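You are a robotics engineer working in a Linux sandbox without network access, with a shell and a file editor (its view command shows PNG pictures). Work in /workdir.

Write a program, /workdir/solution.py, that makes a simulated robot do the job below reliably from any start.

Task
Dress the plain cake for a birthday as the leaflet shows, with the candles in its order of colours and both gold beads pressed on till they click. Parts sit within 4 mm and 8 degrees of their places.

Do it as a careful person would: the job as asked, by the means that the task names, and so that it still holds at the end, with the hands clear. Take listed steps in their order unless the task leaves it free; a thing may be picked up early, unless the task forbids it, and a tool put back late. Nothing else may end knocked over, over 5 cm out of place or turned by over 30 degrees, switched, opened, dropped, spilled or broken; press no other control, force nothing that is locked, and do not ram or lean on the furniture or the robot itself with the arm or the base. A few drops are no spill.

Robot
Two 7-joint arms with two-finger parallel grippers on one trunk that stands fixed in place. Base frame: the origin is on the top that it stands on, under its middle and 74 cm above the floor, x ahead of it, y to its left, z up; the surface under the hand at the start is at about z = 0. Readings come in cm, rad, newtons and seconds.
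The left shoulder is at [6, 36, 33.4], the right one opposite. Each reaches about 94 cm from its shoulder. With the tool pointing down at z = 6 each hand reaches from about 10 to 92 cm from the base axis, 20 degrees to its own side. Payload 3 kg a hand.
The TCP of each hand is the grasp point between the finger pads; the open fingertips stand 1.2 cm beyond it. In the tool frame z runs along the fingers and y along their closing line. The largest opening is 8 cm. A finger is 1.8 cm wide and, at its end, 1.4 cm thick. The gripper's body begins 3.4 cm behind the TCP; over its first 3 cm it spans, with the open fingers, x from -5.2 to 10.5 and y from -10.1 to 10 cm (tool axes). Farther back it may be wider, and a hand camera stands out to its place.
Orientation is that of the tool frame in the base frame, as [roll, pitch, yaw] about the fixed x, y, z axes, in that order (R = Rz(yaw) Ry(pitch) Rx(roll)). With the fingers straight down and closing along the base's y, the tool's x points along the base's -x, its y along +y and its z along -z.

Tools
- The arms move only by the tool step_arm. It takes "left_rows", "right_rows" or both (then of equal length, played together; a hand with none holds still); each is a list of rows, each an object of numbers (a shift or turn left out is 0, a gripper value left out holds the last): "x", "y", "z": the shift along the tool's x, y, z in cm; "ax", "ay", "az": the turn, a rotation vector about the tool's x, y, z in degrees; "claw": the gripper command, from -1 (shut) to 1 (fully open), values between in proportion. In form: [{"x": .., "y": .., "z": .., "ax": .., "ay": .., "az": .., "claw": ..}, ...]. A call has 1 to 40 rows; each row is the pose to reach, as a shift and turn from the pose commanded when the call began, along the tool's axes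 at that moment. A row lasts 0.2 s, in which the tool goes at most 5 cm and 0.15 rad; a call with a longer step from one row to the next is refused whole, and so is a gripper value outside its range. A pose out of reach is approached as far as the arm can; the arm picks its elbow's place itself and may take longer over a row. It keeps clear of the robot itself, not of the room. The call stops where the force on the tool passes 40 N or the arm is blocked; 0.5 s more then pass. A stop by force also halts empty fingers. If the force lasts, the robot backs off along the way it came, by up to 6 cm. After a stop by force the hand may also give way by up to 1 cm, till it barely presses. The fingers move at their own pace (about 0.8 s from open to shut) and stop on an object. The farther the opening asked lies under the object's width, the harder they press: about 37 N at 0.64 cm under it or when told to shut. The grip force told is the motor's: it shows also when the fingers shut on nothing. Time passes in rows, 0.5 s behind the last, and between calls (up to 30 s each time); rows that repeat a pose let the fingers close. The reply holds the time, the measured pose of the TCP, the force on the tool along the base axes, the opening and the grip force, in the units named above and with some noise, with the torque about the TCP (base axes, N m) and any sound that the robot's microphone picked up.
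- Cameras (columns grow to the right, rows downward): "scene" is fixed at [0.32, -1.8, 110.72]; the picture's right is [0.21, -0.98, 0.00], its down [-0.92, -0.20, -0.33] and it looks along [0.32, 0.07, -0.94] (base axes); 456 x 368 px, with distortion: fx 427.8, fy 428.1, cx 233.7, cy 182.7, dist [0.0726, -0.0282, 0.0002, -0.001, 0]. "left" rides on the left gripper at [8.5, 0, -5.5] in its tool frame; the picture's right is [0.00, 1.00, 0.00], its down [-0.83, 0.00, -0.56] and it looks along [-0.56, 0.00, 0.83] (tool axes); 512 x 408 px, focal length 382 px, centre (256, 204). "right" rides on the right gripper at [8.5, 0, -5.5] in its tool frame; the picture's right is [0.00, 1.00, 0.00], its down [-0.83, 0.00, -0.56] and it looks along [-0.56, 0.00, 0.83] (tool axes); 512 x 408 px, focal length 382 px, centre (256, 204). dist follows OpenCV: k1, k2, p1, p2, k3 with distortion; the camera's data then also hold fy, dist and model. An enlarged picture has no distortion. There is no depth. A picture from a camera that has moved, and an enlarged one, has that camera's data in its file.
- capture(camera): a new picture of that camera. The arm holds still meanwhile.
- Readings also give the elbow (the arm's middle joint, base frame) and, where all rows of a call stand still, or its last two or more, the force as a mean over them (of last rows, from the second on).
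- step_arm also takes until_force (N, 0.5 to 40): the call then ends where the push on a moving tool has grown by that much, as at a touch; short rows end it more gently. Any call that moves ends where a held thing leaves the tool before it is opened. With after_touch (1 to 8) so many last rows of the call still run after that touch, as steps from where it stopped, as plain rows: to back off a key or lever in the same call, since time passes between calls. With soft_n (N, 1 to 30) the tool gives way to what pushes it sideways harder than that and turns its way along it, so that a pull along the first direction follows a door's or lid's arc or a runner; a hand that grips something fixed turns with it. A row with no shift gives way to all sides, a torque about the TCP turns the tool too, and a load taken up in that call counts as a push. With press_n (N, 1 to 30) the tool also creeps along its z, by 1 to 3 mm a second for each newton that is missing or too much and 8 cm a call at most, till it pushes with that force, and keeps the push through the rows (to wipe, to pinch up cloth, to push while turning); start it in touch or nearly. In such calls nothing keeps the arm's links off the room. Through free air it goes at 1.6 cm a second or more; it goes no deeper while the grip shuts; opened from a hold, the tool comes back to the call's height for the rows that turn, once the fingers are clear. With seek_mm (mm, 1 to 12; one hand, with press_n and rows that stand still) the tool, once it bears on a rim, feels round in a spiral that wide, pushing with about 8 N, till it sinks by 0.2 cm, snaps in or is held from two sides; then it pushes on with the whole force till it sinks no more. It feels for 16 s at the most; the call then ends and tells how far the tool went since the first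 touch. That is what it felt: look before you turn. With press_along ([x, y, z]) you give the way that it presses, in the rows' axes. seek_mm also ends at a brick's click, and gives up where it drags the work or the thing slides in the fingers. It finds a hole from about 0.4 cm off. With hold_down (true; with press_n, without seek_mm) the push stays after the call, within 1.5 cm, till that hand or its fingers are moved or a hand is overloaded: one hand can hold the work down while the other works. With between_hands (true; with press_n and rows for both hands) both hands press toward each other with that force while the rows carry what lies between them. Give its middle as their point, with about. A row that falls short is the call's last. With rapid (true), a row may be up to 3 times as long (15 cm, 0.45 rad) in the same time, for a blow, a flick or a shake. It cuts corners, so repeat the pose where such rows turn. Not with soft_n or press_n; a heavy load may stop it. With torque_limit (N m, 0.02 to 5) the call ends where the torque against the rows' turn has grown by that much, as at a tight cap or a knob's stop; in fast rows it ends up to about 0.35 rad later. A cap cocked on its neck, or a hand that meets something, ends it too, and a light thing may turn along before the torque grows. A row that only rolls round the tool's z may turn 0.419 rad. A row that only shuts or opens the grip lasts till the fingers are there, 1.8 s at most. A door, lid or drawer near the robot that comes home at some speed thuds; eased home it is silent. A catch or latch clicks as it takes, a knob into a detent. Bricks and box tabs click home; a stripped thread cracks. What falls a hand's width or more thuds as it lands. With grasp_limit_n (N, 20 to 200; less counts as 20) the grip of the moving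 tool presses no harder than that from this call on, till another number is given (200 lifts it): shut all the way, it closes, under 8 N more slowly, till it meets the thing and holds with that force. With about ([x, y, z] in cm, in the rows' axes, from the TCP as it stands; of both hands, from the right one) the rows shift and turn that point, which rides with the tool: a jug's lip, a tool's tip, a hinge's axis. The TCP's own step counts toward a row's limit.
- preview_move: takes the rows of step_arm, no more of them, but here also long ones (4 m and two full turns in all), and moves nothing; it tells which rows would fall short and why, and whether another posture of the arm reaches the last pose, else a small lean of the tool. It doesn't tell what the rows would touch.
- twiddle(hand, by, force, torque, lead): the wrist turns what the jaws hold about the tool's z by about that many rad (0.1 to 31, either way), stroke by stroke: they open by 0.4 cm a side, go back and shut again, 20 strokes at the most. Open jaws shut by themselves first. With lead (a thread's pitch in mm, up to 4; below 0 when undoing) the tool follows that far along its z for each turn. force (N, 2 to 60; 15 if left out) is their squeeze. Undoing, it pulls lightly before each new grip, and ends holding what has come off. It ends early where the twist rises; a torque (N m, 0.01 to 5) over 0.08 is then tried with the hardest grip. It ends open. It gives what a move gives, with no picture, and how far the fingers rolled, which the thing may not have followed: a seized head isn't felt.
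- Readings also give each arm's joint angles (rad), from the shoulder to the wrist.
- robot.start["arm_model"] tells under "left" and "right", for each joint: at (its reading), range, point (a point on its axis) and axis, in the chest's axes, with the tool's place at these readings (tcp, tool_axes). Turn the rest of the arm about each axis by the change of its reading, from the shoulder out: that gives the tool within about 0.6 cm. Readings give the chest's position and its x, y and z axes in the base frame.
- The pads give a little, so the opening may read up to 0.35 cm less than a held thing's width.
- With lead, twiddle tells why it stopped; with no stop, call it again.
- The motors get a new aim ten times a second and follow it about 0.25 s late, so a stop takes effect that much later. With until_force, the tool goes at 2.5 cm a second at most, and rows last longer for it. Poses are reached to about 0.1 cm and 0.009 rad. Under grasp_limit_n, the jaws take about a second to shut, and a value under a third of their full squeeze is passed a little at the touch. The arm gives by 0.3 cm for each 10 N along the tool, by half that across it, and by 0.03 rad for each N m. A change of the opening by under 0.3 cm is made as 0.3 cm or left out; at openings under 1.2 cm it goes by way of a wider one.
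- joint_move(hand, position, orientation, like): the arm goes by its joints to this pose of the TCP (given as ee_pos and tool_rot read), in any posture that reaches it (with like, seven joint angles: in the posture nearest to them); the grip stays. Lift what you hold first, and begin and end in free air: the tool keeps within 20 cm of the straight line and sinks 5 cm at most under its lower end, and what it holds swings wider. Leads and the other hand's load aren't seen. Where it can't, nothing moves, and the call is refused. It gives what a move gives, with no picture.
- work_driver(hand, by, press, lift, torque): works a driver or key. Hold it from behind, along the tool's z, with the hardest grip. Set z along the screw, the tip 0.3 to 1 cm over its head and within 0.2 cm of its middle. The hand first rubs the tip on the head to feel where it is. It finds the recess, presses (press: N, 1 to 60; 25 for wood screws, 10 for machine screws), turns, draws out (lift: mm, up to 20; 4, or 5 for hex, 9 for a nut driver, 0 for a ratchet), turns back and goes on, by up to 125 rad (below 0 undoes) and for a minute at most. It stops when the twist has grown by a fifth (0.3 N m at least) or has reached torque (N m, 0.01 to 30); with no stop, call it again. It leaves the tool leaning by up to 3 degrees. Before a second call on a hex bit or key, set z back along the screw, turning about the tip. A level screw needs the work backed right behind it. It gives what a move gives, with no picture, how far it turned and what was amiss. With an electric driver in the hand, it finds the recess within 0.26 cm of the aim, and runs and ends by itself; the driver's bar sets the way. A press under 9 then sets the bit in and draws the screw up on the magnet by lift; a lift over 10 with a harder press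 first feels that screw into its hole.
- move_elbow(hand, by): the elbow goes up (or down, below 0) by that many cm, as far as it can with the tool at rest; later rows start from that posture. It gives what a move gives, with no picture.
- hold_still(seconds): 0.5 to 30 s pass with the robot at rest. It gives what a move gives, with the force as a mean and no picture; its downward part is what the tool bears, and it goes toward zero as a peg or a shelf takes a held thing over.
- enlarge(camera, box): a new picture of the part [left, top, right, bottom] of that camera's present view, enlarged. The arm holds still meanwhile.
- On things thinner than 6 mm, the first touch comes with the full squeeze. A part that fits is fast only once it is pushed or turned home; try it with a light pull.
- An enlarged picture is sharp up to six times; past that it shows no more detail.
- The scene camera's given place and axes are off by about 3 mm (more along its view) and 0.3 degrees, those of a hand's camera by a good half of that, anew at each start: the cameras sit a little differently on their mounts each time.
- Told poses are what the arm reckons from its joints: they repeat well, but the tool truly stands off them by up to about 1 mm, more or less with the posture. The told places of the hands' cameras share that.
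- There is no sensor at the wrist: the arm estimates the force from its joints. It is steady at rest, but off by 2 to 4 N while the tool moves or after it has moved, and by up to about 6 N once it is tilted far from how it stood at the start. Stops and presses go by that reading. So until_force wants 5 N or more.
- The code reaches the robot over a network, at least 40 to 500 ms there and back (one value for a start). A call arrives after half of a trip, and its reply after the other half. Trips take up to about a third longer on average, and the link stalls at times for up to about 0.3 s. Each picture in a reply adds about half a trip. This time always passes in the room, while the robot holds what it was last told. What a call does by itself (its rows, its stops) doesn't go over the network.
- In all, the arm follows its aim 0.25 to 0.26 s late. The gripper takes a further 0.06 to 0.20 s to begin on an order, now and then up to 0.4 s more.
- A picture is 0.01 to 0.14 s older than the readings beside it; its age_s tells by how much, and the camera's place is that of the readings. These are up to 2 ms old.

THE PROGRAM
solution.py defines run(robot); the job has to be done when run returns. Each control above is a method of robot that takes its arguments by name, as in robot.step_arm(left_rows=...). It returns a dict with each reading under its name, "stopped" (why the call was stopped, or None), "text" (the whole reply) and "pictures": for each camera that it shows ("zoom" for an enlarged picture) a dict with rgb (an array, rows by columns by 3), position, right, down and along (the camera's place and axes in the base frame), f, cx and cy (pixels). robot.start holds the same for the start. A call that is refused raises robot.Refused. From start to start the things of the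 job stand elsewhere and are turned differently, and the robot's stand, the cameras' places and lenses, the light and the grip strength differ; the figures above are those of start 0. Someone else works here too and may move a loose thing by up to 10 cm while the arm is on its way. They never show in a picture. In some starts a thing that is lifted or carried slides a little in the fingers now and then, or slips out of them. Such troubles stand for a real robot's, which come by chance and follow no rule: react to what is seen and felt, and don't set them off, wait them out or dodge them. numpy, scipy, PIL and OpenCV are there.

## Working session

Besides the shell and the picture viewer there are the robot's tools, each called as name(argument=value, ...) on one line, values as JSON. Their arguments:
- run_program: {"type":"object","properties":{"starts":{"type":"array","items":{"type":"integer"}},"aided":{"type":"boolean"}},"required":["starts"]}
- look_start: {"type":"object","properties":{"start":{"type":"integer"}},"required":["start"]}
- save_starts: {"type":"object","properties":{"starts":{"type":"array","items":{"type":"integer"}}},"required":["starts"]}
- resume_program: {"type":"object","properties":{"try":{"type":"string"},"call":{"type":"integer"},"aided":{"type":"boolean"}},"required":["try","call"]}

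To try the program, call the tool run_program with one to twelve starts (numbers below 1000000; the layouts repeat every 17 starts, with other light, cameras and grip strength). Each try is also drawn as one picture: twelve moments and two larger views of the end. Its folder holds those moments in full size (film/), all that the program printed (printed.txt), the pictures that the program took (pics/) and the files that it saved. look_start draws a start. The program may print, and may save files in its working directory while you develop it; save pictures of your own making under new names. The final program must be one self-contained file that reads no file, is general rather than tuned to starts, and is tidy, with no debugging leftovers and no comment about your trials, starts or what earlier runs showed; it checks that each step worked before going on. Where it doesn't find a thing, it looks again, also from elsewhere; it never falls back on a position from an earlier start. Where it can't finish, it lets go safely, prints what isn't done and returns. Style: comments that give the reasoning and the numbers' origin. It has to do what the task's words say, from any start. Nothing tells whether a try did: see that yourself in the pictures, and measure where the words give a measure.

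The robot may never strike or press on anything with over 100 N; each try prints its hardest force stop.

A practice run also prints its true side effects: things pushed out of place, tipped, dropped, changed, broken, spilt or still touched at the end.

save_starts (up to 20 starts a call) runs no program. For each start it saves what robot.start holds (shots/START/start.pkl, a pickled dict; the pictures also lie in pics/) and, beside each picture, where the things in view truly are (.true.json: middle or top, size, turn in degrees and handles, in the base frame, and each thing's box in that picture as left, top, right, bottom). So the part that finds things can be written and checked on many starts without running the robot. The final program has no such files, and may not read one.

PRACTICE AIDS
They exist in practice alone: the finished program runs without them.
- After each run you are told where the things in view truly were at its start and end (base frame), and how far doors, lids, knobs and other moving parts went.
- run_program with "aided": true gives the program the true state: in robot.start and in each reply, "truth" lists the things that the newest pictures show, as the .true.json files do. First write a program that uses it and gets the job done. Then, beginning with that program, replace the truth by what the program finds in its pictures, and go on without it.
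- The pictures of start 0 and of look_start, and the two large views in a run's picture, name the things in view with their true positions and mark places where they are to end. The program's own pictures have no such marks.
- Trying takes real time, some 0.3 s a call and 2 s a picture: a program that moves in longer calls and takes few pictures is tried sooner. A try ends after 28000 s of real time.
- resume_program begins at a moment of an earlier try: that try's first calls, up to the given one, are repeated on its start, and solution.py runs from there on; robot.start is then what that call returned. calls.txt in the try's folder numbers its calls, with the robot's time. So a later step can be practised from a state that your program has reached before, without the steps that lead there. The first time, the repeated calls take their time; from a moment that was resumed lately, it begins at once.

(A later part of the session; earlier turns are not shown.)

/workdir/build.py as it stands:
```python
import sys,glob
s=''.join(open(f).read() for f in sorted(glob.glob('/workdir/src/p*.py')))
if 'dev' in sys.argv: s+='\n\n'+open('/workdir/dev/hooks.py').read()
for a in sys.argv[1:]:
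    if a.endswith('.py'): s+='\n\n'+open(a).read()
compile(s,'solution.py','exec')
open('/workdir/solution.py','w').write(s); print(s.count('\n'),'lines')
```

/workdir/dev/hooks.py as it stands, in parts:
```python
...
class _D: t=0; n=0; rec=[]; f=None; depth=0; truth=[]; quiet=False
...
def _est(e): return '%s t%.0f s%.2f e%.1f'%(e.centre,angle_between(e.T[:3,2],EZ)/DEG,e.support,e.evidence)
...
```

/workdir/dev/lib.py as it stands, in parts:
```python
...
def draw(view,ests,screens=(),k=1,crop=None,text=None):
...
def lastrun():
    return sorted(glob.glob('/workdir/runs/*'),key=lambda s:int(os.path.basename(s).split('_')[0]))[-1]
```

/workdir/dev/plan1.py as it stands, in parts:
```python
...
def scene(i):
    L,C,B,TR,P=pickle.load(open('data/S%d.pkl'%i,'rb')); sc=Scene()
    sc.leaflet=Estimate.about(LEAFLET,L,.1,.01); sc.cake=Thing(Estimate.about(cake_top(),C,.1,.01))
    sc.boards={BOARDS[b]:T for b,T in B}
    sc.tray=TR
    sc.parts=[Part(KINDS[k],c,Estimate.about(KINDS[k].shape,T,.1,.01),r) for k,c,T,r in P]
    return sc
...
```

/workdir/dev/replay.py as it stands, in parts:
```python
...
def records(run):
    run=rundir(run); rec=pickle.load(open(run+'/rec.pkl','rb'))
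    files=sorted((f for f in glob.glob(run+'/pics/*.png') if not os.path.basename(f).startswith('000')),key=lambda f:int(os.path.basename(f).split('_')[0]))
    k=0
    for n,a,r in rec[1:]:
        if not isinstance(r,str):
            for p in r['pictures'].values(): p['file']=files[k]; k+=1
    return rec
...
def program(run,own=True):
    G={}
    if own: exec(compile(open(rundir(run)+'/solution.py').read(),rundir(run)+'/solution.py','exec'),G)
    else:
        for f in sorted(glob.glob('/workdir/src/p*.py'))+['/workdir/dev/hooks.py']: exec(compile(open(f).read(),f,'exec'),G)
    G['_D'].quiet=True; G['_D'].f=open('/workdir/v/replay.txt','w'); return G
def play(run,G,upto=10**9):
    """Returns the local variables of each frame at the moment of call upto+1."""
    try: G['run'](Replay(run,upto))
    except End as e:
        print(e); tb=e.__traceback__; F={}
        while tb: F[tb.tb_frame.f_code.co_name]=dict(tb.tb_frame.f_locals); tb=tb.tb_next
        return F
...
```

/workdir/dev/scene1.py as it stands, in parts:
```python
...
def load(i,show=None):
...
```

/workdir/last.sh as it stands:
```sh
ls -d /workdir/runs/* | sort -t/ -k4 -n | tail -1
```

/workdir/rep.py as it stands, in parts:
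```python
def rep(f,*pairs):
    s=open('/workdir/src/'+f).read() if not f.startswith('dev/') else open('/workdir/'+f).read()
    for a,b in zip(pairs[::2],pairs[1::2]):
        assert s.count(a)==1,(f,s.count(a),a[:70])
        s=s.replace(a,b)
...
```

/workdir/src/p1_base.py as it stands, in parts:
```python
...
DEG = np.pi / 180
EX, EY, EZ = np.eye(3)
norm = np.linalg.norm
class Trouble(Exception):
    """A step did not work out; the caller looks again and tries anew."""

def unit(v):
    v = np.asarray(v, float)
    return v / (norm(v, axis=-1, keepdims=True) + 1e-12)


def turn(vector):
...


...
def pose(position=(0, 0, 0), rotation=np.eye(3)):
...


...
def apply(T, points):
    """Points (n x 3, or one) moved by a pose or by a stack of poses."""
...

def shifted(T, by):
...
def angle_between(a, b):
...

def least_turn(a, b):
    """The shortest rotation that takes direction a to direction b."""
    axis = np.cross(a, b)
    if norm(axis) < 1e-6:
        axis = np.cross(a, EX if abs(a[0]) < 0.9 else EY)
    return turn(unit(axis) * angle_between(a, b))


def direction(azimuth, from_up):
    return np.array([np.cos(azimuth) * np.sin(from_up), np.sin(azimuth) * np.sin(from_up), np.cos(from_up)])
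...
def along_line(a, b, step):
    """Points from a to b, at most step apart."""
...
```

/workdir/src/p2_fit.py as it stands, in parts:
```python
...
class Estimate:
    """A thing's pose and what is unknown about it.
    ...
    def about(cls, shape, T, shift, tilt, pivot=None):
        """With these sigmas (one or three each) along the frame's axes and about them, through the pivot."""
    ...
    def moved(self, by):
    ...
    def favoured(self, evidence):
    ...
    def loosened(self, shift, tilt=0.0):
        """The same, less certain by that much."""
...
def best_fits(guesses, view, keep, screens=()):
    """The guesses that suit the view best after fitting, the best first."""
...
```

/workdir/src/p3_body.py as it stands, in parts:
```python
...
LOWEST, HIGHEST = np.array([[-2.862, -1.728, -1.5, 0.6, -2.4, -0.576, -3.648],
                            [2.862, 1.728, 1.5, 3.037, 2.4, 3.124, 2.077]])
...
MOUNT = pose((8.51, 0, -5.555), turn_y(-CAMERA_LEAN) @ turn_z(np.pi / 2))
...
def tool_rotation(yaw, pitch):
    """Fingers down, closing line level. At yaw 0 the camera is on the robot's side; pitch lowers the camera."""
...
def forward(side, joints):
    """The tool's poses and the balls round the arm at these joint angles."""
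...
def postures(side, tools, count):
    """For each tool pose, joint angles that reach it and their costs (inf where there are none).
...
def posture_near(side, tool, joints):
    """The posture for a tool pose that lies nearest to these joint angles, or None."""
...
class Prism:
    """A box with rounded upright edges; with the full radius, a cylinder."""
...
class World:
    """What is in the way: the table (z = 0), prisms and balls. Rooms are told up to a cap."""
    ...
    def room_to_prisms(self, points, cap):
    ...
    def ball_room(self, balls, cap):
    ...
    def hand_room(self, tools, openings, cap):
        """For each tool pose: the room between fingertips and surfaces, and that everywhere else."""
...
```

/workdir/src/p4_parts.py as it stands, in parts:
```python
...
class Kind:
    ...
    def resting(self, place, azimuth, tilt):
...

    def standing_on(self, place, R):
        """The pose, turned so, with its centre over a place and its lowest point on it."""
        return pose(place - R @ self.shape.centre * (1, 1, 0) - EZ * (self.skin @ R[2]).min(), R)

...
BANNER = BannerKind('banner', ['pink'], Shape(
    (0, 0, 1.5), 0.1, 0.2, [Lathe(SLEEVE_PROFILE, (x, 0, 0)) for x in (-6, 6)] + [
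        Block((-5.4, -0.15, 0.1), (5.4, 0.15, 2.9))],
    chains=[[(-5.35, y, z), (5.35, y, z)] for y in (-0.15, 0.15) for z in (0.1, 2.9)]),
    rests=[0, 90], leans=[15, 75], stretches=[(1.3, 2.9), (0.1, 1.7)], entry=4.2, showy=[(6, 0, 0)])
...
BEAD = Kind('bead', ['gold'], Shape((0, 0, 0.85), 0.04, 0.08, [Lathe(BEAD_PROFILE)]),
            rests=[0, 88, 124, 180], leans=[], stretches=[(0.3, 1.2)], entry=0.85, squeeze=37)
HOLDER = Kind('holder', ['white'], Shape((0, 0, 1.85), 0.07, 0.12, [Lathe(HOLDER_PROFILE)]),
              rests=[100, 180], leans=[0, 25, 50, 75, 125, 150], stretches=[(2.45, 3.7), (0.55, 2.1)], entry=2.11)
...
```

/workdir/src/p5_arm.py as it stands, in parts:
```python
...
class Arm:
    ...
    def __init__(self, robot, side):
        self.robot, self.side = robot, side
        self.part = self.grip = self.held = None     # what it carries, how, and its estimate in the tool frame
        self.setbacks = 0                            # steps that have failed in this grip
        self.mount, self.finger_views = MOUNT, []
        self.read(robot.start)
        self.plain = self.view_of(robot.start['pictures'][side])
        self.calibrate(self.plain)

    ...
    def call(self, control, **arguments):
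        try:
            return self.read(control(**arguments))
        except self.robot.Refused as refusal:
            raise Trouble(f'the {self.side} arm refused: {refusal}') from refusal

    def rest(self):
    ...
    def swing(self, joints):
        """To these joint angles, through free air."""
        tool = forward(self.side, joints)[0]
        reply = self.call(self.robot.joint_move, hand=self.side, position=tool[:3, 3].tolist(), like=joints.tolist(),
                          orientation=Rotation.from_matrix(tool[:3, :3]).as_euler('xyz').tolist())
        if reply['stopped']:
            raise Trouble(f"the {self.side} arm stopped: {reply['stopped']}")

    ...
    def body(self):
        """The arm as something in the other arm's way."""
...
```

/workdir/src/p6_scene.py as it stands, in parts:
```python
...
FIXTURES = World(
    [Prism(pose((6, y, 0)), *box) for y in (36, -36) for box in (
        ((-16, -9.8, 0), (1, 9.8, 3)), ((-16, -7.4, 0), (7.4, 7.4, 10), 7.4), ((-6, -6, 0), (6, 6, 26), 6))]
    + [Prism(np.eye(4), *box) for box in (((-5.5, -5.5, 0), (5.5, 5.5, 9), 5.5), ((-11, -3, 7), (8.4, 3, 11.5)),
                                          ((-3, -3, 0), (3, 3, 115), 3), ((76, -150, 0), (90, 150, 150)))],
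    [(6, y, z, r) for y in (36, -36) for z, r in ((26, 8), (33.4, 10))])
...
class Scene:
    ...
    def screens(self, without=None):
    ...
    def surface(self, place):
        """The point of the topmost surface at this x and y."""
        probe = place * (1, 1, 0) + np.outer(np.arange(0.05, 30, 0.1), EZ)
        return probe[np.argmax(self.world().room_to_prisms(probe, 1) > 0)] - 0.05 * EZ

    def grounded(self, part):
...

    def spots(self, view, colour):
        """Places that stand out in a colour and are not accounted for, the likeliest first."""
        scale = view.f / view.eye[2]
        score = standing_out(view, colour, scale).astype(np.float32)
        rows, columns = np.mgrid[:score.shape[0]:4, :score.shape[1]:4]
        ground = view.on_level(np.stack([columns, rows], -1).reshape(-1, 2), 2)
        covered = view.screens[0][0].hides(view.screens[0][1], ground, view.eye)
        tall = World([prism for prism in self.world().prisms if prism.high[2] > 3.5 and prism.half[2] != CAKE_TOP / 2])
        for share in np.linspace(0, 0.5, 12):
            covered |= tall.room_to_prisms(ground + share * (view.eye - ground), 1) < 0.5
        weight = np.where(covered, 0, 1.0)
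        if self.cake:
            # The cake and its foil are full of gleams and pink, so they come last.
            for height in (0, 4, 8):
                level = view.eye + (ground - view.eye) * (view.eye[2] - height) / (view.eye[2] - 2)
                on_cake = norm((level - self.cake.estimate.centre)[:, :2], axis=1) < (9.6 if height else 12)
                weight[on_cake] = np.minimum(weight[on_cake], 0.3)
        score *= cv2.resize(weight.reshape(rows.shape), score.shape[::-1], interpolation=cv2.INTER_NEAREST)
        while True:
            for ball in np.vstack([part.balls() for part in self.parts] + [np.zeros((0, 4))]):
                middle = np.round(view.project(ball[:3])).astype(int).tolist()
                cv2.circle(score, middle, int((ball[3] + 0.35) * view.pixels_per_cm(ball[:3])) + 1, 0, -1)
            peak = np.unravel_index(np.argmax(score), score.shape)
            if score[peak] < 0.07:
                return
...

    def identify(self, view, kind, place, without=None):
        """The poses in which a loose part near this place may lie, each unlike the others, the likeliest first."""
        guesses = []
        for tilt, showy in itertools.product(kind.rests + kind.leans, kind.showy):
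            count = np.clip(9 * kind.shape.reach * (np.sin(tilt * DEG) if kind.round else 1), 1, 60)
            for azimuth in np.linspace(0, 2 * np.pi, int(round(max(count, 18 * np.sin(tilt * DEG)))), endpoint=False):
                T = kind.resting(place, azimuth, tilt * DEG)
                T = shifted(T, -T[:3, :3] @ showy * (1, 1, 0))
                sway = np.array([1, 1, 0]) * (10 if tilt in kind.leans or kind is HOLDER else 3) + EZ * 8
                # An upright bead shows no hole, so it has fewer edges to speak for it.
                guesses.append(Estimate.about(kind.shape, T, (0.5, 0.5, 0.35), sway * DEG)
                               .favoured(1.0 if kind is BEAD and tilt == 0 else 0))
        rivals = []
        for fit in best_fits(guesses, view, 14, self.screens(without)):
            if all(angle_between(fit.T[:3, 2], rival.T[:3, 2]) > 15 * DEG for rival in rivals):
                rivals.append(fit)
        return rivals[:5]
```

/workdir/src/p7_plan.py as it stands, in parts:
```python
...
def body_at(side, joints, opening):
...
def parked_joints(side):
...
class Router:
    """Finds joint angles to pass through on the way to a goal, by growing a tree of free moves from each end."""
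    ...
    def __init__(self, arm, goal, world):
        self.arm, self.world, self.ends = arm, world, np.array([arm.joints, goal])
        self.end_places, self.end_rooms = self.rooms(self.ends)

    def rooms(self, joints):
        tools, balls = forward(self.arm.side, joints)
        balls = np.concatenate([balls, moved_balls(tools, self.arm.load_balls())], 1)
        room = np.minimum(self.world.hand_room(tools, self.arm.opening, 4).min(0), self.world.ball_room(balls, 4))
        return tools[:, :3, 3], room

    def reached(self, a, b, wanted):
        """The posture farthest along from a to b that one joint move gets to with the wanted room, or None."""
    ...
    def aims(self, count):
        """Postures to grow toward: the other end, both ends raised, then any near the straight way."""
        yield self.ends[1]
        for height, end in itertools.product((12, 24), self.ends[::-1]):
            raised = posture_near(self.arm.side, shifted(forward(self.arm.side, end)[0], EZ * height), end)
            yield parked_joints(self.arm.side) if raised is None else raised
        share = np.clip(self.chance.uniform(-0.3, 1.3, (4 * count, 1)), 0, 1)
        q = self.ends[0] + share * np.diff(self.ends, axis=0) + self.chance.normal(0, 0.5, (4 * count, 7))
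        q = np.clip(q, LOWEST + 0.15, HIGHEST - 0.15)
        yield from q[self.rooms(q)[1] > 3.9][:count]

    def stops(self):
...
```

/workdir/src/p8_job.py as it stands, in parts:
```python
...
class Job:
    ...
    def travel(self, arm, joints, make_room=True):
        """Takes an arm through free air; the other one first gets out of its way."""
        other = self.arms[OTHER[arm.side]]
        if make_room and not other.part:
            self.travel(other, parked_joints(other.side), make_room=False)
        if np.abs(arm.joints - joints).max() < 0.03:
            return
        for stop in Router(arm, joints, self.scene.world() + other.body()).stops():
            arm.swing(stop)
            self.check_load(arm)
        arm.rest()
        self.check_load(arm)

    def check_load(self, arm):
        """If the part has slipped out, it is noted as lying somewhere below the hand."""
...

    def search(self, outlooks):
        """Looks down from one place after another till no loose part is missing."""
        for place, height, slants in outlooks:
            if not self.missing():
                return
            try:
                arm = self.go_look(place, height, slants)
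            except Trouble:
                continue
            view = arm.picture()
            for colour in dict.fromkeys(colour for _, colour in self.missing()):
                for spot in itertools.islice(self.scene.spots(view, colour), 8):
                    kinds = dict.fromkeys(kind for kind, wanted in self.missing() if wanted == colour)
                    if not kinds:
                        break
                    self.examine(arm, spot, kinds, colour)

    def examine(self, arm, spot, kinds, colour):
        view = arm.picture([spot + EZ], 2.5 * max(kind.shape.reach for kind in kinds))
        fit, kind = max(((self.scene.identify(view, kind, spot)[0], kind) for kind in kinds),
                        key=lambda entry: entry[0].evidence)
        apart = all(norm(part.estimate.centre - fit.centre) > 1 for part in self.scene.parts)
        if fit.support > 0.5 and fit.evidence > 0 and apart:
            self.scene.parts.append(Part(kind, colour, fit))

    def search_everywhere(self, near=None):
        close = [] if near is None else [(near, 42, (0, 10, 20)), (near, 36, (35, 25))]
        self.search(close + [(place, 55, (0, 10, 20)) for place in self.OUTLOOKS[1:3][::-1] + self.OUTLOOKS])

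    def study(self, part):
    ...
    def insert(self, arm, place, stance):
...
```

```bash
cd /workdir; cat > dev/probe2.py <<'E'
def probe(robot):
    rng=np.random.default_rng(1); out=[]
    def go(q):
        T=forward('right',q)[0]
        try:
            r=robot.joint_move(hand='right',position=T[:3,3].tolist(),like=q.tolist(),orientation=Rotation.from_matrix(T[:3,:3]).as_euler('xyz').tolist())
            if r['stopped']: raise Trouble('hit %s %s'%(q,r['right_ee_pos']))
            return robot.hold_still(seconds=0.5)
        except robot.Refused as e: return str(e)
    go(np.array([0.49,0.01,-0.7,2.61,-1.57,0.28,-0.74])); r=go(parked_joints('right'))
    I=np.eye(4)
    world=FIXTURES+body_at('left',parked_joints('left'),8)+World([Prism(I,*b) for b in (((15,-50,0),(52,80,3.5)),((20,15,0),(55,80,9)),((22,-8,0),(46,16,21)),((50,-24,0),(76,22,28)))])
    while len(out)<220:
        a=np.array(r['right_joint angles'])
        if rng.random()<0.3: q=rng.uniform(LOWEST+0.08,HIGHEST-0.08)
        else:
            T=pose(rng.uniform((20,-65,8),(55,5,45)),tool_rotation(rng.uniform(0,7),rng.uniform(-.8,.8)))
            qs,c=postures('right',T,100); qs=qs[np.isfinite(c)]
            if not len(qs): continue
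            q=qs[rng.integers(len(qs))]
        q=a+(q-a)*rng.choice([1,0.6,0.3])
        st=along_line(a,q,0.05); T,B=forward('right',st); p=T[:,:3,3]
        if p[-1,0]<15 or p[-1,2]>55 or T[-1,2,2]>0.1: continue
        room=np.minimum(world.hand_room(T,1,4).min(0),world.ball_room(B,4))
        room=np.minimum(room,world.room(apply(T,np.array([(6.6,0,2.6),(-6.6,0,2.6)])),4).min(1))
        if room.min()<2.5: continue
        if norm(p-np.linspace(p[0],p[-1],len(p)),axis=1).max()>15 or p[:,2].min()<p[[0,-1],2].min()-3: continue
        t0=_D.t; new=go(q)
        if isinstance(new,str): out.append((a,q,new,None,0,r['right_gripper_width']))
        else: r=new; out.append((a,q,None,np.array(r['right_joint angles']),_D.t-t0,r['right_gripper_width']))
        _pickle.dump(out,open('moves.pkl','wb'))
E
python3 build.py dev dev/probe2.py
```

```text
2243 lines
```

resume_program(try="023_start0", call=149, aided=true)

```text
start 0: the program ran to its end; ended at 488 s after 149 calls; force stops 0; side effects: none; picture: runs/026_start0/film.png
truly, at the start (base frame, cm): iced plain cake middle [33.9, 4.0, 3.8], turned -179.0 degrees; candle holder middle [42.9, 35.9, 1.9], turned -160.0 degrees; red candle middle [38.5, 27.1, 4.4], turned -90.0 degrees; candle holder middle [45.7, 39.6, 2.7], turned -57.0 degrees; yellow candle middle [38.5, 40.3, 4.4], turned -90.0 degrees; candle holder middle [29.2, 48.9, 1.9], turned -16.0 degrees; green candle middle [38.5, 22.7, 4.4], turned -90.0 degrees; candle holder middle [32.0, 24.9, 1.9], turned 97.0 degrees; blue candle middle [38.5, 31.5, 4.4], turned -90.0 degrees; candle holder middle [46.3, 23.3, 2.7], turned -150.0 degrees; purple candle middle [38.5, 35.9, 4.4], turned -90.0 degrees; banner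 pole middle [43.3, -19.6, 8.4], turned -83.0 degrees; banner pole middle [44.6, -29.6, 8.4], turned -83.0 degrees; birthday banner middle [31.2, -35.1, 2.3], turned 15.0 degrees; pole bead middle [20.5, -20.1, 0.9], turned 62.0 degrees; pole bead middle [46.7, -39.4, 0.9], turned 80.0 degrees
truly, at the end (base frame, cm): iced plain cake middle [33.9, 4.0, 3.8], turned -179.0 degrees; candle holder middle [42.9, 35.9, 1.9], turned -160.0 degrees; red candle middle [38.5, 27.1, 4.4], turned -90.0 degrees; candle holder middle [45.7, 39.6, 2.7], turned -57.0 degrees; yellow candle middle [38.5, 40.3, 4.4], turned -90.0 degrees; candle holder middle [29.2, 48.9, 1.9], turned -16.0 degrees; green candle middle [38.5, 22.7, 4.4], turned -90.0 degrees; candle holder middle [32.0, 24.9, 1.9], turned 97.0 degrees; blue candle middle [38.5, 31.5, 4.4], turned -90.0 degrees; candle holder middle [46.3, 23.3, 2.7], turned -150.0 degrees; purple candle middle [38.5, 35.9, 4.4], turned -90.0 degrees; banner pole middle [39.9, 0.5, 12.7], turned -70.0 degrees; banner pole middle [27.9, 0.3, 12.7], turned -59.0 degrees; birthday banner middle [54.9, -34.2, 0.7], turned -115.0 degrees; pole bead middle [20.5, -20.1, 0.9], turned 62.0 degrees; pole bead middle [46.7, -39.4, 0.9], turned 80.0 degrees
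solution.py", line 2206, in run
    try: (globals().get('probe') or _run)(_Rec(robot))
         ~~~~~~~~~~~~~~~~~~~~~~~~~~~~~~~~^^^^^^^^^^^^^
  File "solution.py", line 2240, in probe
    t0=_D.t; new=go(q)
                 ~~^^^
  File "solution.py", line 2219, in go
    if r['stopped']: raise Trouble('hit %s %s'%(q,r['right_ee_pos']))
                     ^^^^^^^^^^^^^^^^^^^^^^^^^^^^^^^^^^^^^^^^^^^^^^^^
<run_path>.Trouble: hit [-0.5   0.06 -0.35  1.78  0.81  2.31 -3.28] [48.55, -32.77, 43.61]
```

```bash
cd /workdir; grep -v REFUSED $(./last.sh)/log.txt | cut -c1-200|head -3; cat > v/a.py <<'E'
import sys; sys.path.insert(0,'/workdir')
from dev.lib import *
from dev.replay import *
from scipy.spatial.transform import Slerp
for i,(a,q,e,now,dt,w) in enumerate(pickle.load(open(lastrun()+'/moves.pkl','rb'))):
        s='right'; st=along_line(a,q,0.02); T,B=forward(s,st); p=T[:,:3,3]
        dev=norm(p-np.linspace(p[0],p[-1],len(p)),axis=1).max()
        up=T[:,2,:3]; u0=angle_between(up,up[0])/DEG; u1=angle_between(up,up[-1])/DEG
        tz=angle_between(T[:,:3,2],-EZ)/DEG
        print(i,'REF' if e else 'ok ','w%.1f'%w,'len %2.0f dev %4.1f up0 %2.0f/%2.0f up1 %2.0f tilt %2.0f %2.0f %2.0f'%(norm(p[0]-p[-1]),dev,u0.max(),u0[-1],u1.max(),tz[0],tz.max(),tz[-1]),p[-1].round(),q.round(1),'' if e else '%.2f %.1fs'%(np.abs(now-q).max(),dt))
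E
python3 v/a.py
```

```text
 149   488    1 STOPPED joint_move stopped (right hand): the held thing left the tool; the commanded pose is now the measured one
 149   488    1 HEARD heard: thud
 149   488    1 Traceback (most recent call last):
0 ok  w0.2 len  7 dev  0.3 up0 12/12 up1 12 tilt 20 20  9 [ 36. -52.  44.] [-0.8 -0.6  0.3  2.3  0.1  1.6 -1. ] 0.01 3.3s
1 ok  w0.2 len  4 dev  0.1 up0  3/ 3 up1  3 tilt 10 10  6 [ 38. -55.  41.] [-1.  -0.6  0.4  2.4  0.2  1.4 -0.3] 0.02 3.0s
2 ok  w0.2 len  8 dev  1.0 up0  9/ 9 up1  9 tilt  6  6  3 [ 40. -47.  40.] [-1.2 -0.9  0.7  2.5  0.5  1.4 -1. ] 0.07 3.0s
3 ok  w0.2 len 21 dev  2.0 up0 20/20 up1 21 tilt  3 22 22 [ 33. -28.  38.] [-0.7 -1.1  0.8  2.5  0.4  1.7  0.8] 0.03 4.5s
4 ok  w0.2 len  5 dev  0.6 up0 30/29 up1 33 tilt 22 29 29 [ 38. -29.  36.] [-0.3 -1.   0.3  2.8  0.8  1.1 -1.5] 0.00 5.2s
5 ok  w0.2 len  5 dev  1.0 up0 21/21 up1 21 tilt 29 29  8 [ 38. -29.  31.] [ 0.3 -0.8 -0.1  2.9 -0.1  0.9 -0.4] 0.01 3.4s
6 ok  w0.2 len  6 dev  0.4 up0  6/ 6 up1  6 tilt  9 11 11 [ 42. -31.  28.] [-0.1 -0.6  0.2  2.8  0.1  0.7 -0.4] 0.02 2.6s
7 ok  w0.2 len 19 dev  9.6 up0 23/23 up1 23 tilt 11 30 30 [ 43. -48.  36.] [ 0.9 -1.1 -1.1  2.4 -0.4  1.4 -1.3] 0.03 4.3s
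8 ok  w0.2 len 10 dev  1.1 up0 53/53 up1 53 tilt 30 30 22 [ 39. -51.  45.] [ 0.7 -1.  -0.6  2.4 -0.9  1.7 -1.4] 0.05 2.9s
9 ok  w0.2 len 40 dev  7.0 up0 40/40 up1 41 tilt 22 63 63 [ 56. -15.  39.] [ 1.5  0.7 -1.1  1.5 -0.4  1.9 -1. ] 0.06 4.6s
10 ok  w0.2 len  6 dev  2.2 up0 44/44 up1 44 tilt 62 62 26 [ 56. -20.  35.] [ 1.7  0.1 -1.2  2.  -0.4  1.3 -0.3] 0.07 3.1s
11 ok  w0.2 len 60 dev  8.9 up0  4/ 4 up1  4 tilt 27 27 27 [ 46. -79.  40.] [ 0.5 -0.1 -1.2  2.  -0.6  1.1 -0.8] 0.00 3.9s
12 ok  w0.2 len 31 dev  6.0 up0 25/21 up1 21 tilt 27 27 15 [ 22. -58.  44.] [ 0.7 -1.6 -0.8  2.3 -0.6  2.2  1.3] 0.53 4.3s
13 ok  w0.2 len 54 dev  9.4 up0 48/48 up1 48 tilt 15 37 37 [43. -9. 39.] [ 0.4 -0.6  0.2  2.6  0.7  0.6 -0.1] 0.01 3.9s
14 ok  w0.2 len 58 dev  9.5 up0 17/17 up1 17 tilt 36 51 51 [ 49. -67.  46.] [-0.3 -0.4 -0.2  2.5  0.6  0.3  0.2] 0.02 3.3s
15 ok  w0.2 len 21 dev  1.4 up0 21/21 up1 21 tilt 51 51 30 [ 60. -50.  39.] [-0.  -0.2 -0.3  2.2  0.4  0.7  0.1] 0.01 2.8s
16 ok  w0.2 len  5 dev  1.1 up0 30/30 up1 30 tilt 30 30  0 [ 57. -54.  40.] [-0.4 -0.1  0.1  2.   0.   1.2  0.2] 0.03 2.7s
17 ok  w0.2 len 13 dev  0.4 up0  6/ 6 up1  6 tilt  0  7  7 [ 55. -44.  32.] [-0.1 -0.1 -0.1  2.2  0.1  1.1  0.4] 0.02 2.7s
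18 ok  w0.2 len 14 dev  0.9 up0  5/ 5 up1  5 tilt  7  7  3 [ 44. -50.  39.] [ 0.1 -0.5 -0.4  2.4 -0.2  1.3 -0.4] 0.02 3.2s
19 ok  w0.2 len 26 dev  2.8 up0 20/20 up1 20 tilt  3 21 21 [ 38. -25.  33.] [-0.4 -0.7  0.4  2.7  0.7  1.3  0.4] 0.01 3.5s
20 ok  w0.2 len 22 dev  3.2 up0 36/36 up1 36 tilt 21 21 15 [ 30. -41.  45.] [ 0.4 -1.1 -0.2  2.6 -0.5  1.7  1.2] 0.05 3.6s
21 ok  w0.2 len  1 dev  0.0 up0  5/ 5 up1  5 tilt 15 15  9 [ 30. -43.  44.] [ 0.4 -1.2 -0.3  2.6 -0.4  1.6  0.8] 0.01 2.7s
22 ok  w0.2 len 12 dev  1.2 up0 14/14 up1 14 tilt  9 19 19 [ 34. -34.  37.] [ 0.1 -0.9  0.1  2.7 -0.2  1.4  0.5] 0.01 2.8s
23 ok  w0.2 len 11 dev  4.7 up0 52/52 up1 52 tilt 19 46 46 [ 31. -40.  28.] [ 1.3 -1.  -1.2  2.5 -0.6  2.   0.6] 0.09 4.3s
24 ok  w0.2 len  4 dev  0.1 up0 31/31 up1 31 tilt 46 46 36 [ 32. -41.  33.] [ 1.  -0.9 -1.   2.5 -0.4  1.9 -0.2] 0.06 3.1s
25 ok  w0.2 len 10 dev  0.7 up0 21/21 up1 21 tilt 36 36 20 [ 35. -35.  40.] [ 0.6 -0.7 -0.5  2.4 -0.1  1.7 -0.7] 0.03 2.9s
26 ok  w0.2 len 15 dev  0.6 up0 10/10 up1 10 tilt 20 20 17 [ 44. -24.  34.] [ 0.8 -0.4 -0.5  2.3  0.   1.3 -1.2] 0.03 3.4s
27 ok  w0.2 len 45 dev  7.4 up0 51/51 up1 51 tilt 17 44 44 [ 29. -64.  19.] [-1.5  0.2  0.6  2.3 -0.1  1.5  0.1] 0.08 6.4s
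28 ok  w0.2 len 15 dev  0.9 up0 15/15 up1 15 tilt 44 44 32 [ 35. -59.  32.] [-0.7 -0.2  0.1  2.3 -0.3  1.5 -0.2] 0.02 3.3s
29 ok  w0.2 len 17 dev 13.2 up0 39/26 up1 26 tilt 32 32  7 [ 51. -56.  37.] [ 1.2 -1.  -1.2  2.1 -0.8  1.6  1.8] 0.09 5.3s
30 ok  w0.2 len  6 dev  0.2 up0  5/ 5 up1  5 tilt  7 12 12 [ 49. -50.  35.] [ 1.3 -1.  -1.2  2.1 -0.8  1.7  0.3] 0.06 4.1s
31 ok  w0.2 len 23 dev  2.5 up0  6/ 5 up1  5 tilt 12 12  7 [ 37. -32.  40.] [ 1.  -0.9 -0.6  2.5 -0.5  1.6 -0.3] 0.03 3.1s
32 ok  w0.2 len 10 dev  1.5 up0  6/ 6 up1  6 tilt  7 10 10 [ 39. -27.  32.] [ 0.5 -0.6 -0.3  2.7 -0.   1.1  0.7] 0.01 3.4s
33 ok  w0.2 len 13 dev  1.1 up0 17/17 up1 17 tilt 10 23 23 [ 33. -38.  36.] [-0.1 -0.9 -0.2  2.7  0.3  1.4 -0.1] 0.01 3.1s
34 ok  w0.2 len  2 dev  0.1 up0 18/18 up1 18 tilt 23 23 17 [ 31. -37.  38.] [-0.1 -1.  -0.1  2.8  0.2  1.4 -0.9] 0.02 3.2s
35 ok  w0.2 len 25 dev  3.0 up0 12/12 up1 12 tilt 17 17 13 [ 38. -15.  49.] [ 0.3 -0.7  0.2  2.4  0.2  1.3 -0.2] 0.01 3.7s
36 ok  w0.2 len  6 dev  0.1 up0  1/ 1 up1  1 tilt 13 13 13 [ 36. -12.  44.] [ 0.4 -0.7  0.2  2.5  0.2  1.2 -0.4] 0.00 2.5s
37 ok  w0.2 len 14 dev  6.9 up0 32/32 up1 32 tilt 13 19 19 [26. -7. 37.] [ 2.4 -1.  -1.   2.4 -0.7  1.9  0.1] 0.08 5.0s
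38 ok  w0.2 len  9 dev  0.2 up0 22/22 up1 22 tilt 19 19  5 [ 31. -13.  41.] [ 1.6 -0.9 -0.6  2.5 -0.5  1.4  0.2] 0.04 4.0s
39 ok  w0.2 len 12 dev  1.7 up0 12/12 up1 12 tilt  5 10 10 [ 27. -24.  44.] [ 0.7 -1.1 -0.2  2.6 -0.   1.5 -0.3] 0.02 3.6s
40 ok  w0.2 len  5 dev  1.0 up0  7/ 7 up1  7 tilt 10 14 14 [ 26. -26.  49.] [ 1.2 -1.2 -0.4  2.5 -0.2  1.7  0.1] 0.06 2.8s
41 ok  w0.2 len 10 dev  0.7 up0 13/13 up1 13 tilt 14 18 18 [ 35. -28.  46.] [ 0.9 -0.8 -0.5  2.4 -0.1  1.7  0.1] 0.05 2.9s
42 ok  w0.2 len 17 dev  3.3 up0  6/ 6 up1  6 tilt 18 18 12 [ 26. -14.  45.] [ 0.2 -0.9  0.3  2.5  0.5  1.6  0.5] 0.01 3.5s
43 ok  w0.2 len 14 dev  0.9 up0 14/14 up1 14 tilt 12 12  3 [ 32. -27.  46.] [-0.5 -1.1  0.5  2.5  0.4  1.7 -0.2] 0.01 3.2s
44 ok  w0.2 len  8 dev  3.8 up0 28/28 up1 28 tilt  3 25 25 [ 38. -27.  52.] [ 0.3 -0.4 -0.1  2.   0.1  2.   0.1] 0.02 3.5s
45 ok  w0.2 len 27 dev  2.1 up0 12/12 up1 12 tilt 25 25 13 [37. -6. 34.] [ 0.  -0.3  0.7  2.2  0.1  1.3 -0.3] 0.02 3.4s
46 ok  w0.2 len  2 dev  0.2 up0 19/19 up1 19 tilt 13 15 15 [36. -5. 34.] [ 0.4 -0.4  0.5  2.4 -0.1  1.1  0.2] 0.01 2.7s
47 ok  w0.2 len  8 dev  0.8 up0 13/13 up1 13 tilt 15 15 10 [35. -8. 41.] [ 0.  -0.7  0.7  2.4  0.3  1.2  0. ] 0.03 2.6s
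48 ok  w0.2 len 37 dev  4.4 up0 17/17 up1 17 tilt 10 15 15 [ 42. -44.  40.] [-0.4 -0.7  0.2  2.6 -0.1  1.1 -1.3] 0.00 4.0s
49 ok  w0.2 len 14 dev  1.7 up0 19/19 up1 19 tilt 15 15 10 [ 31. -37.  35.] [-0.9 -1.1  0.5  2.7  0.6  1.6 -0.2] 0.04 3.6s
50 ok  w0.2 len  7 dev  0.8 up0  0/ 0 up1  1 tilt 10 10 10 [ 35. -37.  41.] [-0.4 -0.9  0.2  2.6  0.3  1.5  0.4] 0.02 3.0s
51 ok  w0.2 len  3 dev  0.0 up0 15/15 up1 15 tilt 10 10  8 [ 33. -39.  42.] [-0.6 -0.9  0.4  2.5  0.2  1.6  0.9] 0.01 2.7s
52 ok  w0.2 len 25 dev  1.7 up0  4/ 4 up1  4 tilt  8  8  8 [ 44. -60.  36.] [-0.9 -0.3  0.3  2.3 -0.   1.1  0.3] 0.04 3.0s
53 ok  w0.2 len 11 dev  0.3 up0 16/16 up1 16 tilt  8 21 21 [ 46. -50.  40.] [-0.4 -0.5  0.2  2.5 -0.3  1.   0.5] 0.00 2.8s
54 ok  w0.2 len 24 dev  0.8 up0 31/31 up1 31 tilt 21 21 15 [ 37. -31.  29.] [-0.7 -0.7  0.7  2.6  0.5  1.4  0.3] 0.05 3.0s
55 ok  w0.2 len 22 dev  4.8 up0 11/ 9 up1  9 tilt 14 19 19 [ 38. -11.  37.] [ 1.2 -0.4 -0.6  2.3  0.1  1.3  1.2] 0.01 5.2s
56 ok  w0.2 len  6 dev  4.0 up0 36/36 up1 36 tilt 19 21 20 [ 38. -15.  33.] [-0.2 -0.6  0.6  2.6  0.7  1.3 -1.2] 0.05 5.2s
57 ok  w0.2 len 36 dev  3.9 up0 23/23 up1 23 tilt 20 30 30 [26. 19. 37.] [ 0.7  0.   0.4  2.   0.6  1.  -1.6] 0.10 3.6s
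58 ok  w0.2 len 29 dev  2.3 up0 22/22 up1 22 tilt 30 30  8 [33. -9. 39.] [ 0.2 -0.7  0.4  2.5  0.4  1.3 -1.8] 0.01 3.2s
59 ok  w0.2 len 49 dev  7.9 up0 52/52 up1 52 tilt  9 44 44 [ 28. -57.  29.] [-0.1 -0.4 -0.3  2.6 -0.6  1.6 -0.5] 0.02 4.1s
60 ok  w0.2 len 19 dev  1.4 up0 18/18 up1 18 tilt 44 44 29 [ 41. -45.  35.] [ 0.7 -0.6 -0.6  2.4 -0.7  1.6 -1. ] 0.03 3.6s
61 ok  w0.2 len 20 dev  1.7 up0 44/44 up1 44 tilt 29 30 30 [ 37. -26.  32.] [ 1.8 -0.9 -1.   2.4 -0.8  1.9 -2.1] 0.05 3.7s
62 ok  w0.2 len 15 dev  4.8 up0 48/48 up1 48 tilt 30 30 23 [ 36. -36.  43.] [-0.2 -1.1  0.3  2.7 -0.   1.2 -0.3] 0.01 5.2s
63 ok  w0.2 len 22 dev  2.5 up0 26/26 up1 26 tilt 23 23 15 [ 49. -50.  32.] [-0.8 -0.1  0.5  2.2 -0.   1.3  0.2] 0.05 3.6s
64 ok  w0.2 len 14 dev  1.1 up0 27/27 up1 27 tilt 16 16 12 [ 37. -51.  38.] [-0.8 -0.7  0.2  2.6  0.4  1.3 -0.8] 0.01 3.5s
65 ok  w0.2 len 28 dev  2.9 up0 13/13 up1 13 tilt 12 16 16 [ 42. -23.  39.] [ 0.8 -0.6 -0.5  2.4 -0.   1.3  0.3] 0.02 4.7s
66 ok  w0.2 len  8 dev  1.2 up0 11/11 up1 11 tilt 15 15 10 [ 46. -16.  39.] [ 0.5 -0.2 -0.   2.1 -0.   1.4 -0.5] 0.02 3.3s
67 ok  w0.2 len 15 dev  0.8 up0  5/ 5 up1  5 tilt 11 11  8 [ 43. -31.  40.] [ 0.3 -0.5 -0.1  2.4 -0.1  1.4 -0.9] 0.01 2.6s
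68 ok  w0.2 len 32 dev  5.1 up0 37/37 up1 37 tilt  8 42 42 [ 41. -47.  12.] [ 0.7  0.4 -0.9  2.4  0.   1.2 -0.5] 0.04 3.6s
69 ok  w0.2 len 30 dev 10.9 up0 86/86 up1 86 tilt 42 44 44 [ 47. -49.  41.] [ 1.3 -1.1 -1.3  2.  -0.3  1.8 -1.7] 0.02 5.0s
70 ok  w0.2 len 24 dev 11.6 up0 28/28 up1 28 tilt 44 44 18 [ 49. -26.  49.] [ 0.2 -0.6  0.1  2.3 -0.1  1.1  0. ] 0.00 4.4s
71 ok  w0.2 len 11 dev  0.4 up0  4/ 4 up1  4 tilt 18 18 18 [ 46. -16.  45.] [ 0.2 -0.6  0.3  2.4  0.2  1.  -0.2] 0.01 3.2s
```

```bash
cd /workdir; cat > dev/pic.py <<'E'
"""python3 dev/pic.py RUN call call ... -> v/p.png"""
import sys; sys.path.insert(0,'/workdir')
from dev.replay import *
rec=records(sys.argv[1]); ims=[]
for c in sys.argv[2:]:
    c=int(c)
    for p in rec[c][2]['pictures'].values():
        im=cv2.imread(p['file']); k=(3 if len(sys.argv)>6 else 2)
        im=cv2.resize(im,(1280//k,1020//k),interpolation=cv2.INTER_AREA); cv2.putText(im,str(c),(4,16),0,0.6,(0,0,255),2); ims.append(im)
while len(ims)%k: ims.append(0*ims[0])
cv2.imwrite('/workdir/v/p.png',np.vstack([np.hstack(ims[i:i+k]) for i in range(0,len(ims),k)]))
E
python3 dev/pic.py 023_start0 49 57 58 69 128 134 141 143 45
```

```text
(no output)
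```

View /workdir/v/p.png

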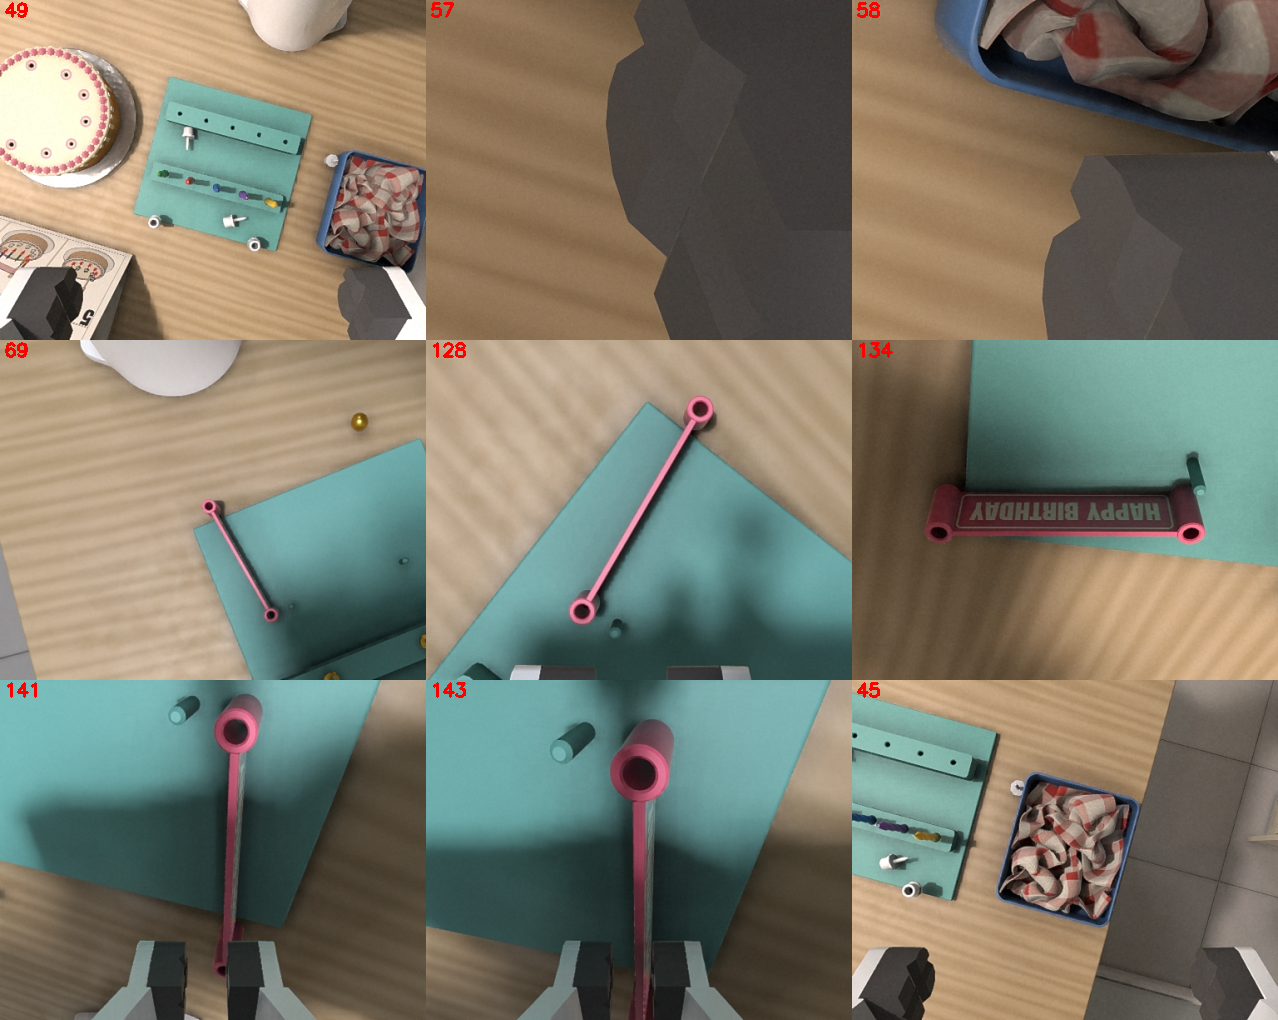

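```bash
cd /workdir; cat > v/a.py <<'E'
import sys; sys.path.insert(0,'/workdir')
from dev.replay import *
G=program('023_start0',True); F=play('023_start0',G,128); globals().update(G)
L=F['study']; pickle.dump(0,open('/tmp/x','wb'))
for r in L['rivals']: print(_est(r),r.exposed)
job=L['self']; view=L['view']; part=L['part']
place=job.scene.surface(L['centre']); print(place)
for az in (195,15):
  for dz in (0,-0.5):
    T=BANNER.resting(np.array([31.2,-35.1,0.8+dz]),az*DEG,0)
    f=best_fits([Estimate.about(BANNER.shape,T,(.5,.5,.35),np.array([3,3,8])*DEG)],view,1,job.scene.screens(part))[0]; print(_est(f),f.exposed)
import dev.lib as lib
cv2.imwrite('v/p.png',np.hstack([lib.draw(view,f,k=1.25),lib.draw(view,L['rivals'][0],k=1.25)]))
E
python3 v/a.py
```

```text
end
[ 31.18 -34.95   2.33] t8 s0.83 e21.4 49.874964272066066
[ 31.24 -35.     2.4 ] t8 s0.64 e11.9 49.88259781283644
[ 31.34 -35.13   0.7 ]
[ 31.23 -35.13   2.3 ] t1 s0.91 e25.5 50.43342340955448
[ 31.23 -35.13   2.26] t1 s0.91 e25.1 50.428925581411576
[ 31.23 -35.13   2.3 ] t1 s0.91 e25.6 50.43078104919056
[ 31.23 -35.13   2.26] t1 s0.91 e25.1 50.42703209531295
```

```bash
cd /workdir; cat rep.py; cat > v/e.py <<'E'
import sys; sys.path.insert(0,'/workdir')
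from rep import rep
rep('p1_base.py','''def least_turn(a, b):
    """The shortest rotation that takes direction a to direction b."""
    axis = np.cross(a, b)
    if norm(axis) < 1e-6:
        axis = np.cross(a, EX if abs(a[0]) < 0.9 else EY)
    return turn(unit(axis) * angle_between(a, b))


''','','''def unit(v):''','''class Refusal(Trouble):
    """The robot would not make a move; nothing has moved."""


def unit(v):''')
rep('p5_arm.py',"raise Trouble(f'the {self.side} arm refused: {refusal}')","raise Refusal(f'the {self.side} arm refused: {refusal}')",
'''        """To these joint angles, through free air."""
        tool = forward(self.side, joints)[0]
        reply = self.call(self.robot.joint_move, hand=self.side, position=tool[:3, 3].tolist(), like=joints.tolist(),
                          orientation=Rotation.from_matrix(tool[:3, :3]).as_euler('xyz').tolist())
''','''        """To these joint angles, through free air. A way that is refused as a whole is tried in halves."""
        tool = forward(self.side, joints)[0]
        try:
            reply = self.call(self.robot.joint_move, hand=self.side, like=joints.tolist(), position=tool[:3, 3].tolist(),
                              orientation=Rotation.from_matrix(tool[:3, :3]).as_euler('xyz').tolist())
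        except Refusal:
            if np.abs(joints - self.joints).max() < 0.4:
                self.barred = np.vstack([self.barred, joints])
                raise
            self.swing((self.joints + joints) / 2)
            return self.swing(joints)
''','''        self.mount, self.finger_views = MOUNT, []
''','''        self.barred = np.zeros((0, 7))               # postures that the robot has refused
        self.mount, self.finger_views = MOUNT, []
''')
rep('p7_plan.py','''        return tools[:, :3, 3], room

''','''        barred = (norm(joints[:, None] - self.arm.barred, axis=2) < self.bar_radii).any(1)
        return tools[:, :3, 3], np.where(barred, -1, room)

''','''        self.end_places, self.end_rooms =''','''        self.bar_radii = np.minimum(0.7 * norm(self.ends[:, None] - arm.barred, axis=2).min(0), 0.6)
        self.end_places, self.end_rooms =''',
'''"""Postures to grow toward: the other end, both ends raised, then any near the straight way."""
        yield self.ends[1]
        for height, end in itertools.product((12, 24), self.ends[::-1]):
            raised = posture_near(self.arm.side, shifted(forward(self.arm.side, end)[0], EZ * height), end)
            yield parked_joints(self.arm.side) if raised is None else raised
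''','''"""Postures to grow toward: the other end, both ends raised, the parked one, then any near the straight way."""
        side = self.arm.side
        yield self.ends[1]
        for height in (12, 24):
            for end in self.ends[::-1]:
                raised = posture_near(side, shifted(forward(side, end)[0], EZ * height), end)
                yield parked_joints(side) if raised is None or np.abs(raised - end).max() > 1 else raised
        yield from [parked_joints(side)] * 2
''')
rep('p4_parts.py','''    def standing_on(self, place, R):''','''    def heading(self, T):
        """The azimuth with which resting() comes nearest to this pose."""
        return np.arctan2(*T[1::-1, 2 if self.round else 0])

    def standing_on(self, place, R):''')
rep('p6_scene.py','''    def spots(self, view, colour):
        """Places that stand out in a colour and are not accounted for, the likeliest first."""''',
'''    def spots(self, view, colour, cake_weight):
        """Places that stand out in a colour and are not accounted for, the likeliest first."""''',
'''        tall = World([''','''        covered = cv2.dilate(covered.reshape(rows.shape).astype(np.uint8), None, iterations=3).ravel() > 0
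        tall = World([''',
'np.minimum(weight[on_cake], 0.3)','np.minimum(weight[on_cake], cake_weight)',
'''    def identify(self, view, kind, place, without=None):
        """The poses in which a loose part near this place may lie, each unlike the others, the likeliest first."""
        guesses = []
''','''    def identify(self, view, kind, place, part=None):
        """The poses in which a loose part near this place may lie, each unlike the others, the likeliest first."""
        def guess(T, tilt, shift):
            sway = np.array([1, 1, 0]) * (10 if tilt in kind.leans or kind is HOLDER else 3) + EZ * 8
            # An upright bead shows no hole, so it has fewer edges to speak for it.
            favour = 0.7 if kind is BEAD and tilt == 0 else 0
            return Estimate.about(kind.shape, T, (shift, shift, 0.35), sway * DEG).favoured(favour)

        guesses, screens = [], self.screens(part)
''','''                T = shifted(T, -T[:3, :3] @ showy * (1, 1, 0))
                sway = np.array([1, 1, 0]) * (10 if tilt in kind.leans or kind is HOLDER else 3) + EZ * 8
                # An upright bead shows no hole, so it has fewer edges to speak for it.
                guesses.append(Estimate.about(kind.shape, T, (0.5, 0.5, 0.35), sway * DEG)
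                               .favoured(1.0 if kind is BEAD and tilt == 0 else 0))
        rivals = []
        for fit in best_fits(guesses, view, 14, self.screens(without)):
''','''                guesses.append(guess(shifted(T, -T[:3, :3] @ showy * (1, 1, 0)), tilt, 0.5))
        fits = best_fits(guesses, view, 14, screens)
        # With place and heading now known closely, each rest gets another chance, as does the pose known before.
        place, heading = self.surface(fits[0].centre), kind.heading(fits[0].T)
        guesses = [guess(kind.resting(place, heading + turned, tilt * DEG), tilt, 0.2)
                   for tilt in kind.rests for turned in (0, np.pi)]
        guesses += [part.estimate.loosened(0.2, 3 * DEG).favoured(0)] if part else []
        rivals = []
        for fit in sorted(fits + best_fits(guesses, view, 6, screens), key=lambda fit: -fit.evidence):
''',
'''        probe = place * (1, 1, 0) + np.outer(np.arange(0.05, 30, 0.1), EZ)
        return probe[np.argmax(self.world().room_to_prisms(probe, 1) > 0)] - 0.05 * EZ
''','''        probe = place * (1, 1, 0) + np.outer(np.arange(0.05, 30, 0.1), EZ)
        return probe[np.argmax(self.world().room_to_prisms(probe, 1) > 0)] - 0.05 * EZ
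''')
rep('p8_job.py','''        for stop in Router(arm, joints, self.scene.world() + other.body()).stops():
            arm.swing(stop)
            self.check_load(arm)
        arm.rest()
''','''        for tries_left in range(5, -1, -1):
            try:
                for stop in Router(arm, joints, self.scene.world() + other.body()).stops():
                    arm.swing(stop)
                    self.check_load(arm)
                break
            except Refusal:
                if not tries_left or np.array_equal(arm.barred[-1], joints):
                    raise
        arm.rest()
''','''    def search(self, outlooks):''','''    def search(self, outlooks, cake_weight):''','self.scene.spots(view, colour), 8','self.scene.spots(view, colour, cake_weight), 8',
"fit.evidence > 0 and apart","fit.evidence > 1.5 and apart",
'''        close = [] if near is None else [(near, 42, (0, 10, 20)), (near, 36, (35, 25))]
        self.search(close + [(place, 55, (0, 10, 20)) for place in self.OUTLOOKS[1:3][::-1] + self.OUTLOOKS])
''','''        """The cake is full of gleams and pink, so it is searched only near where a part was lost, or late."""
        if near is not None:
            self.search([(near, 42, (0, 10, 20)), (near, 36, (35, 25))], 0.3)
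        self.search([(place, 55, (0, 10, 20)) for place in self.OUTLOOKS[2::-1] + self.OUTLOOKS[3:5]], 0)
        self.search([(place, 50, (10, 0, 20)) for place in self.OUTLOOKS], 0.3)
''')
E
python3 v/e.py; python3 build.py dev
```

```text
def rep(f,*pairs):
    s=open('/workdir/src/'+f).read() if not f.startswith('dev/') else open('/workdir/'+f).read()
    for a,b in zip(pairs[::2],pairs[1::2]):
        assert s.count(a)==1,(f,s.count(a),a[:70])
        s=s.replace(a,b)
    open(('/workdir/src/' if not f.startswith('dev/') else '/workdir/')+f,'w').write(s)
2241 lines
```

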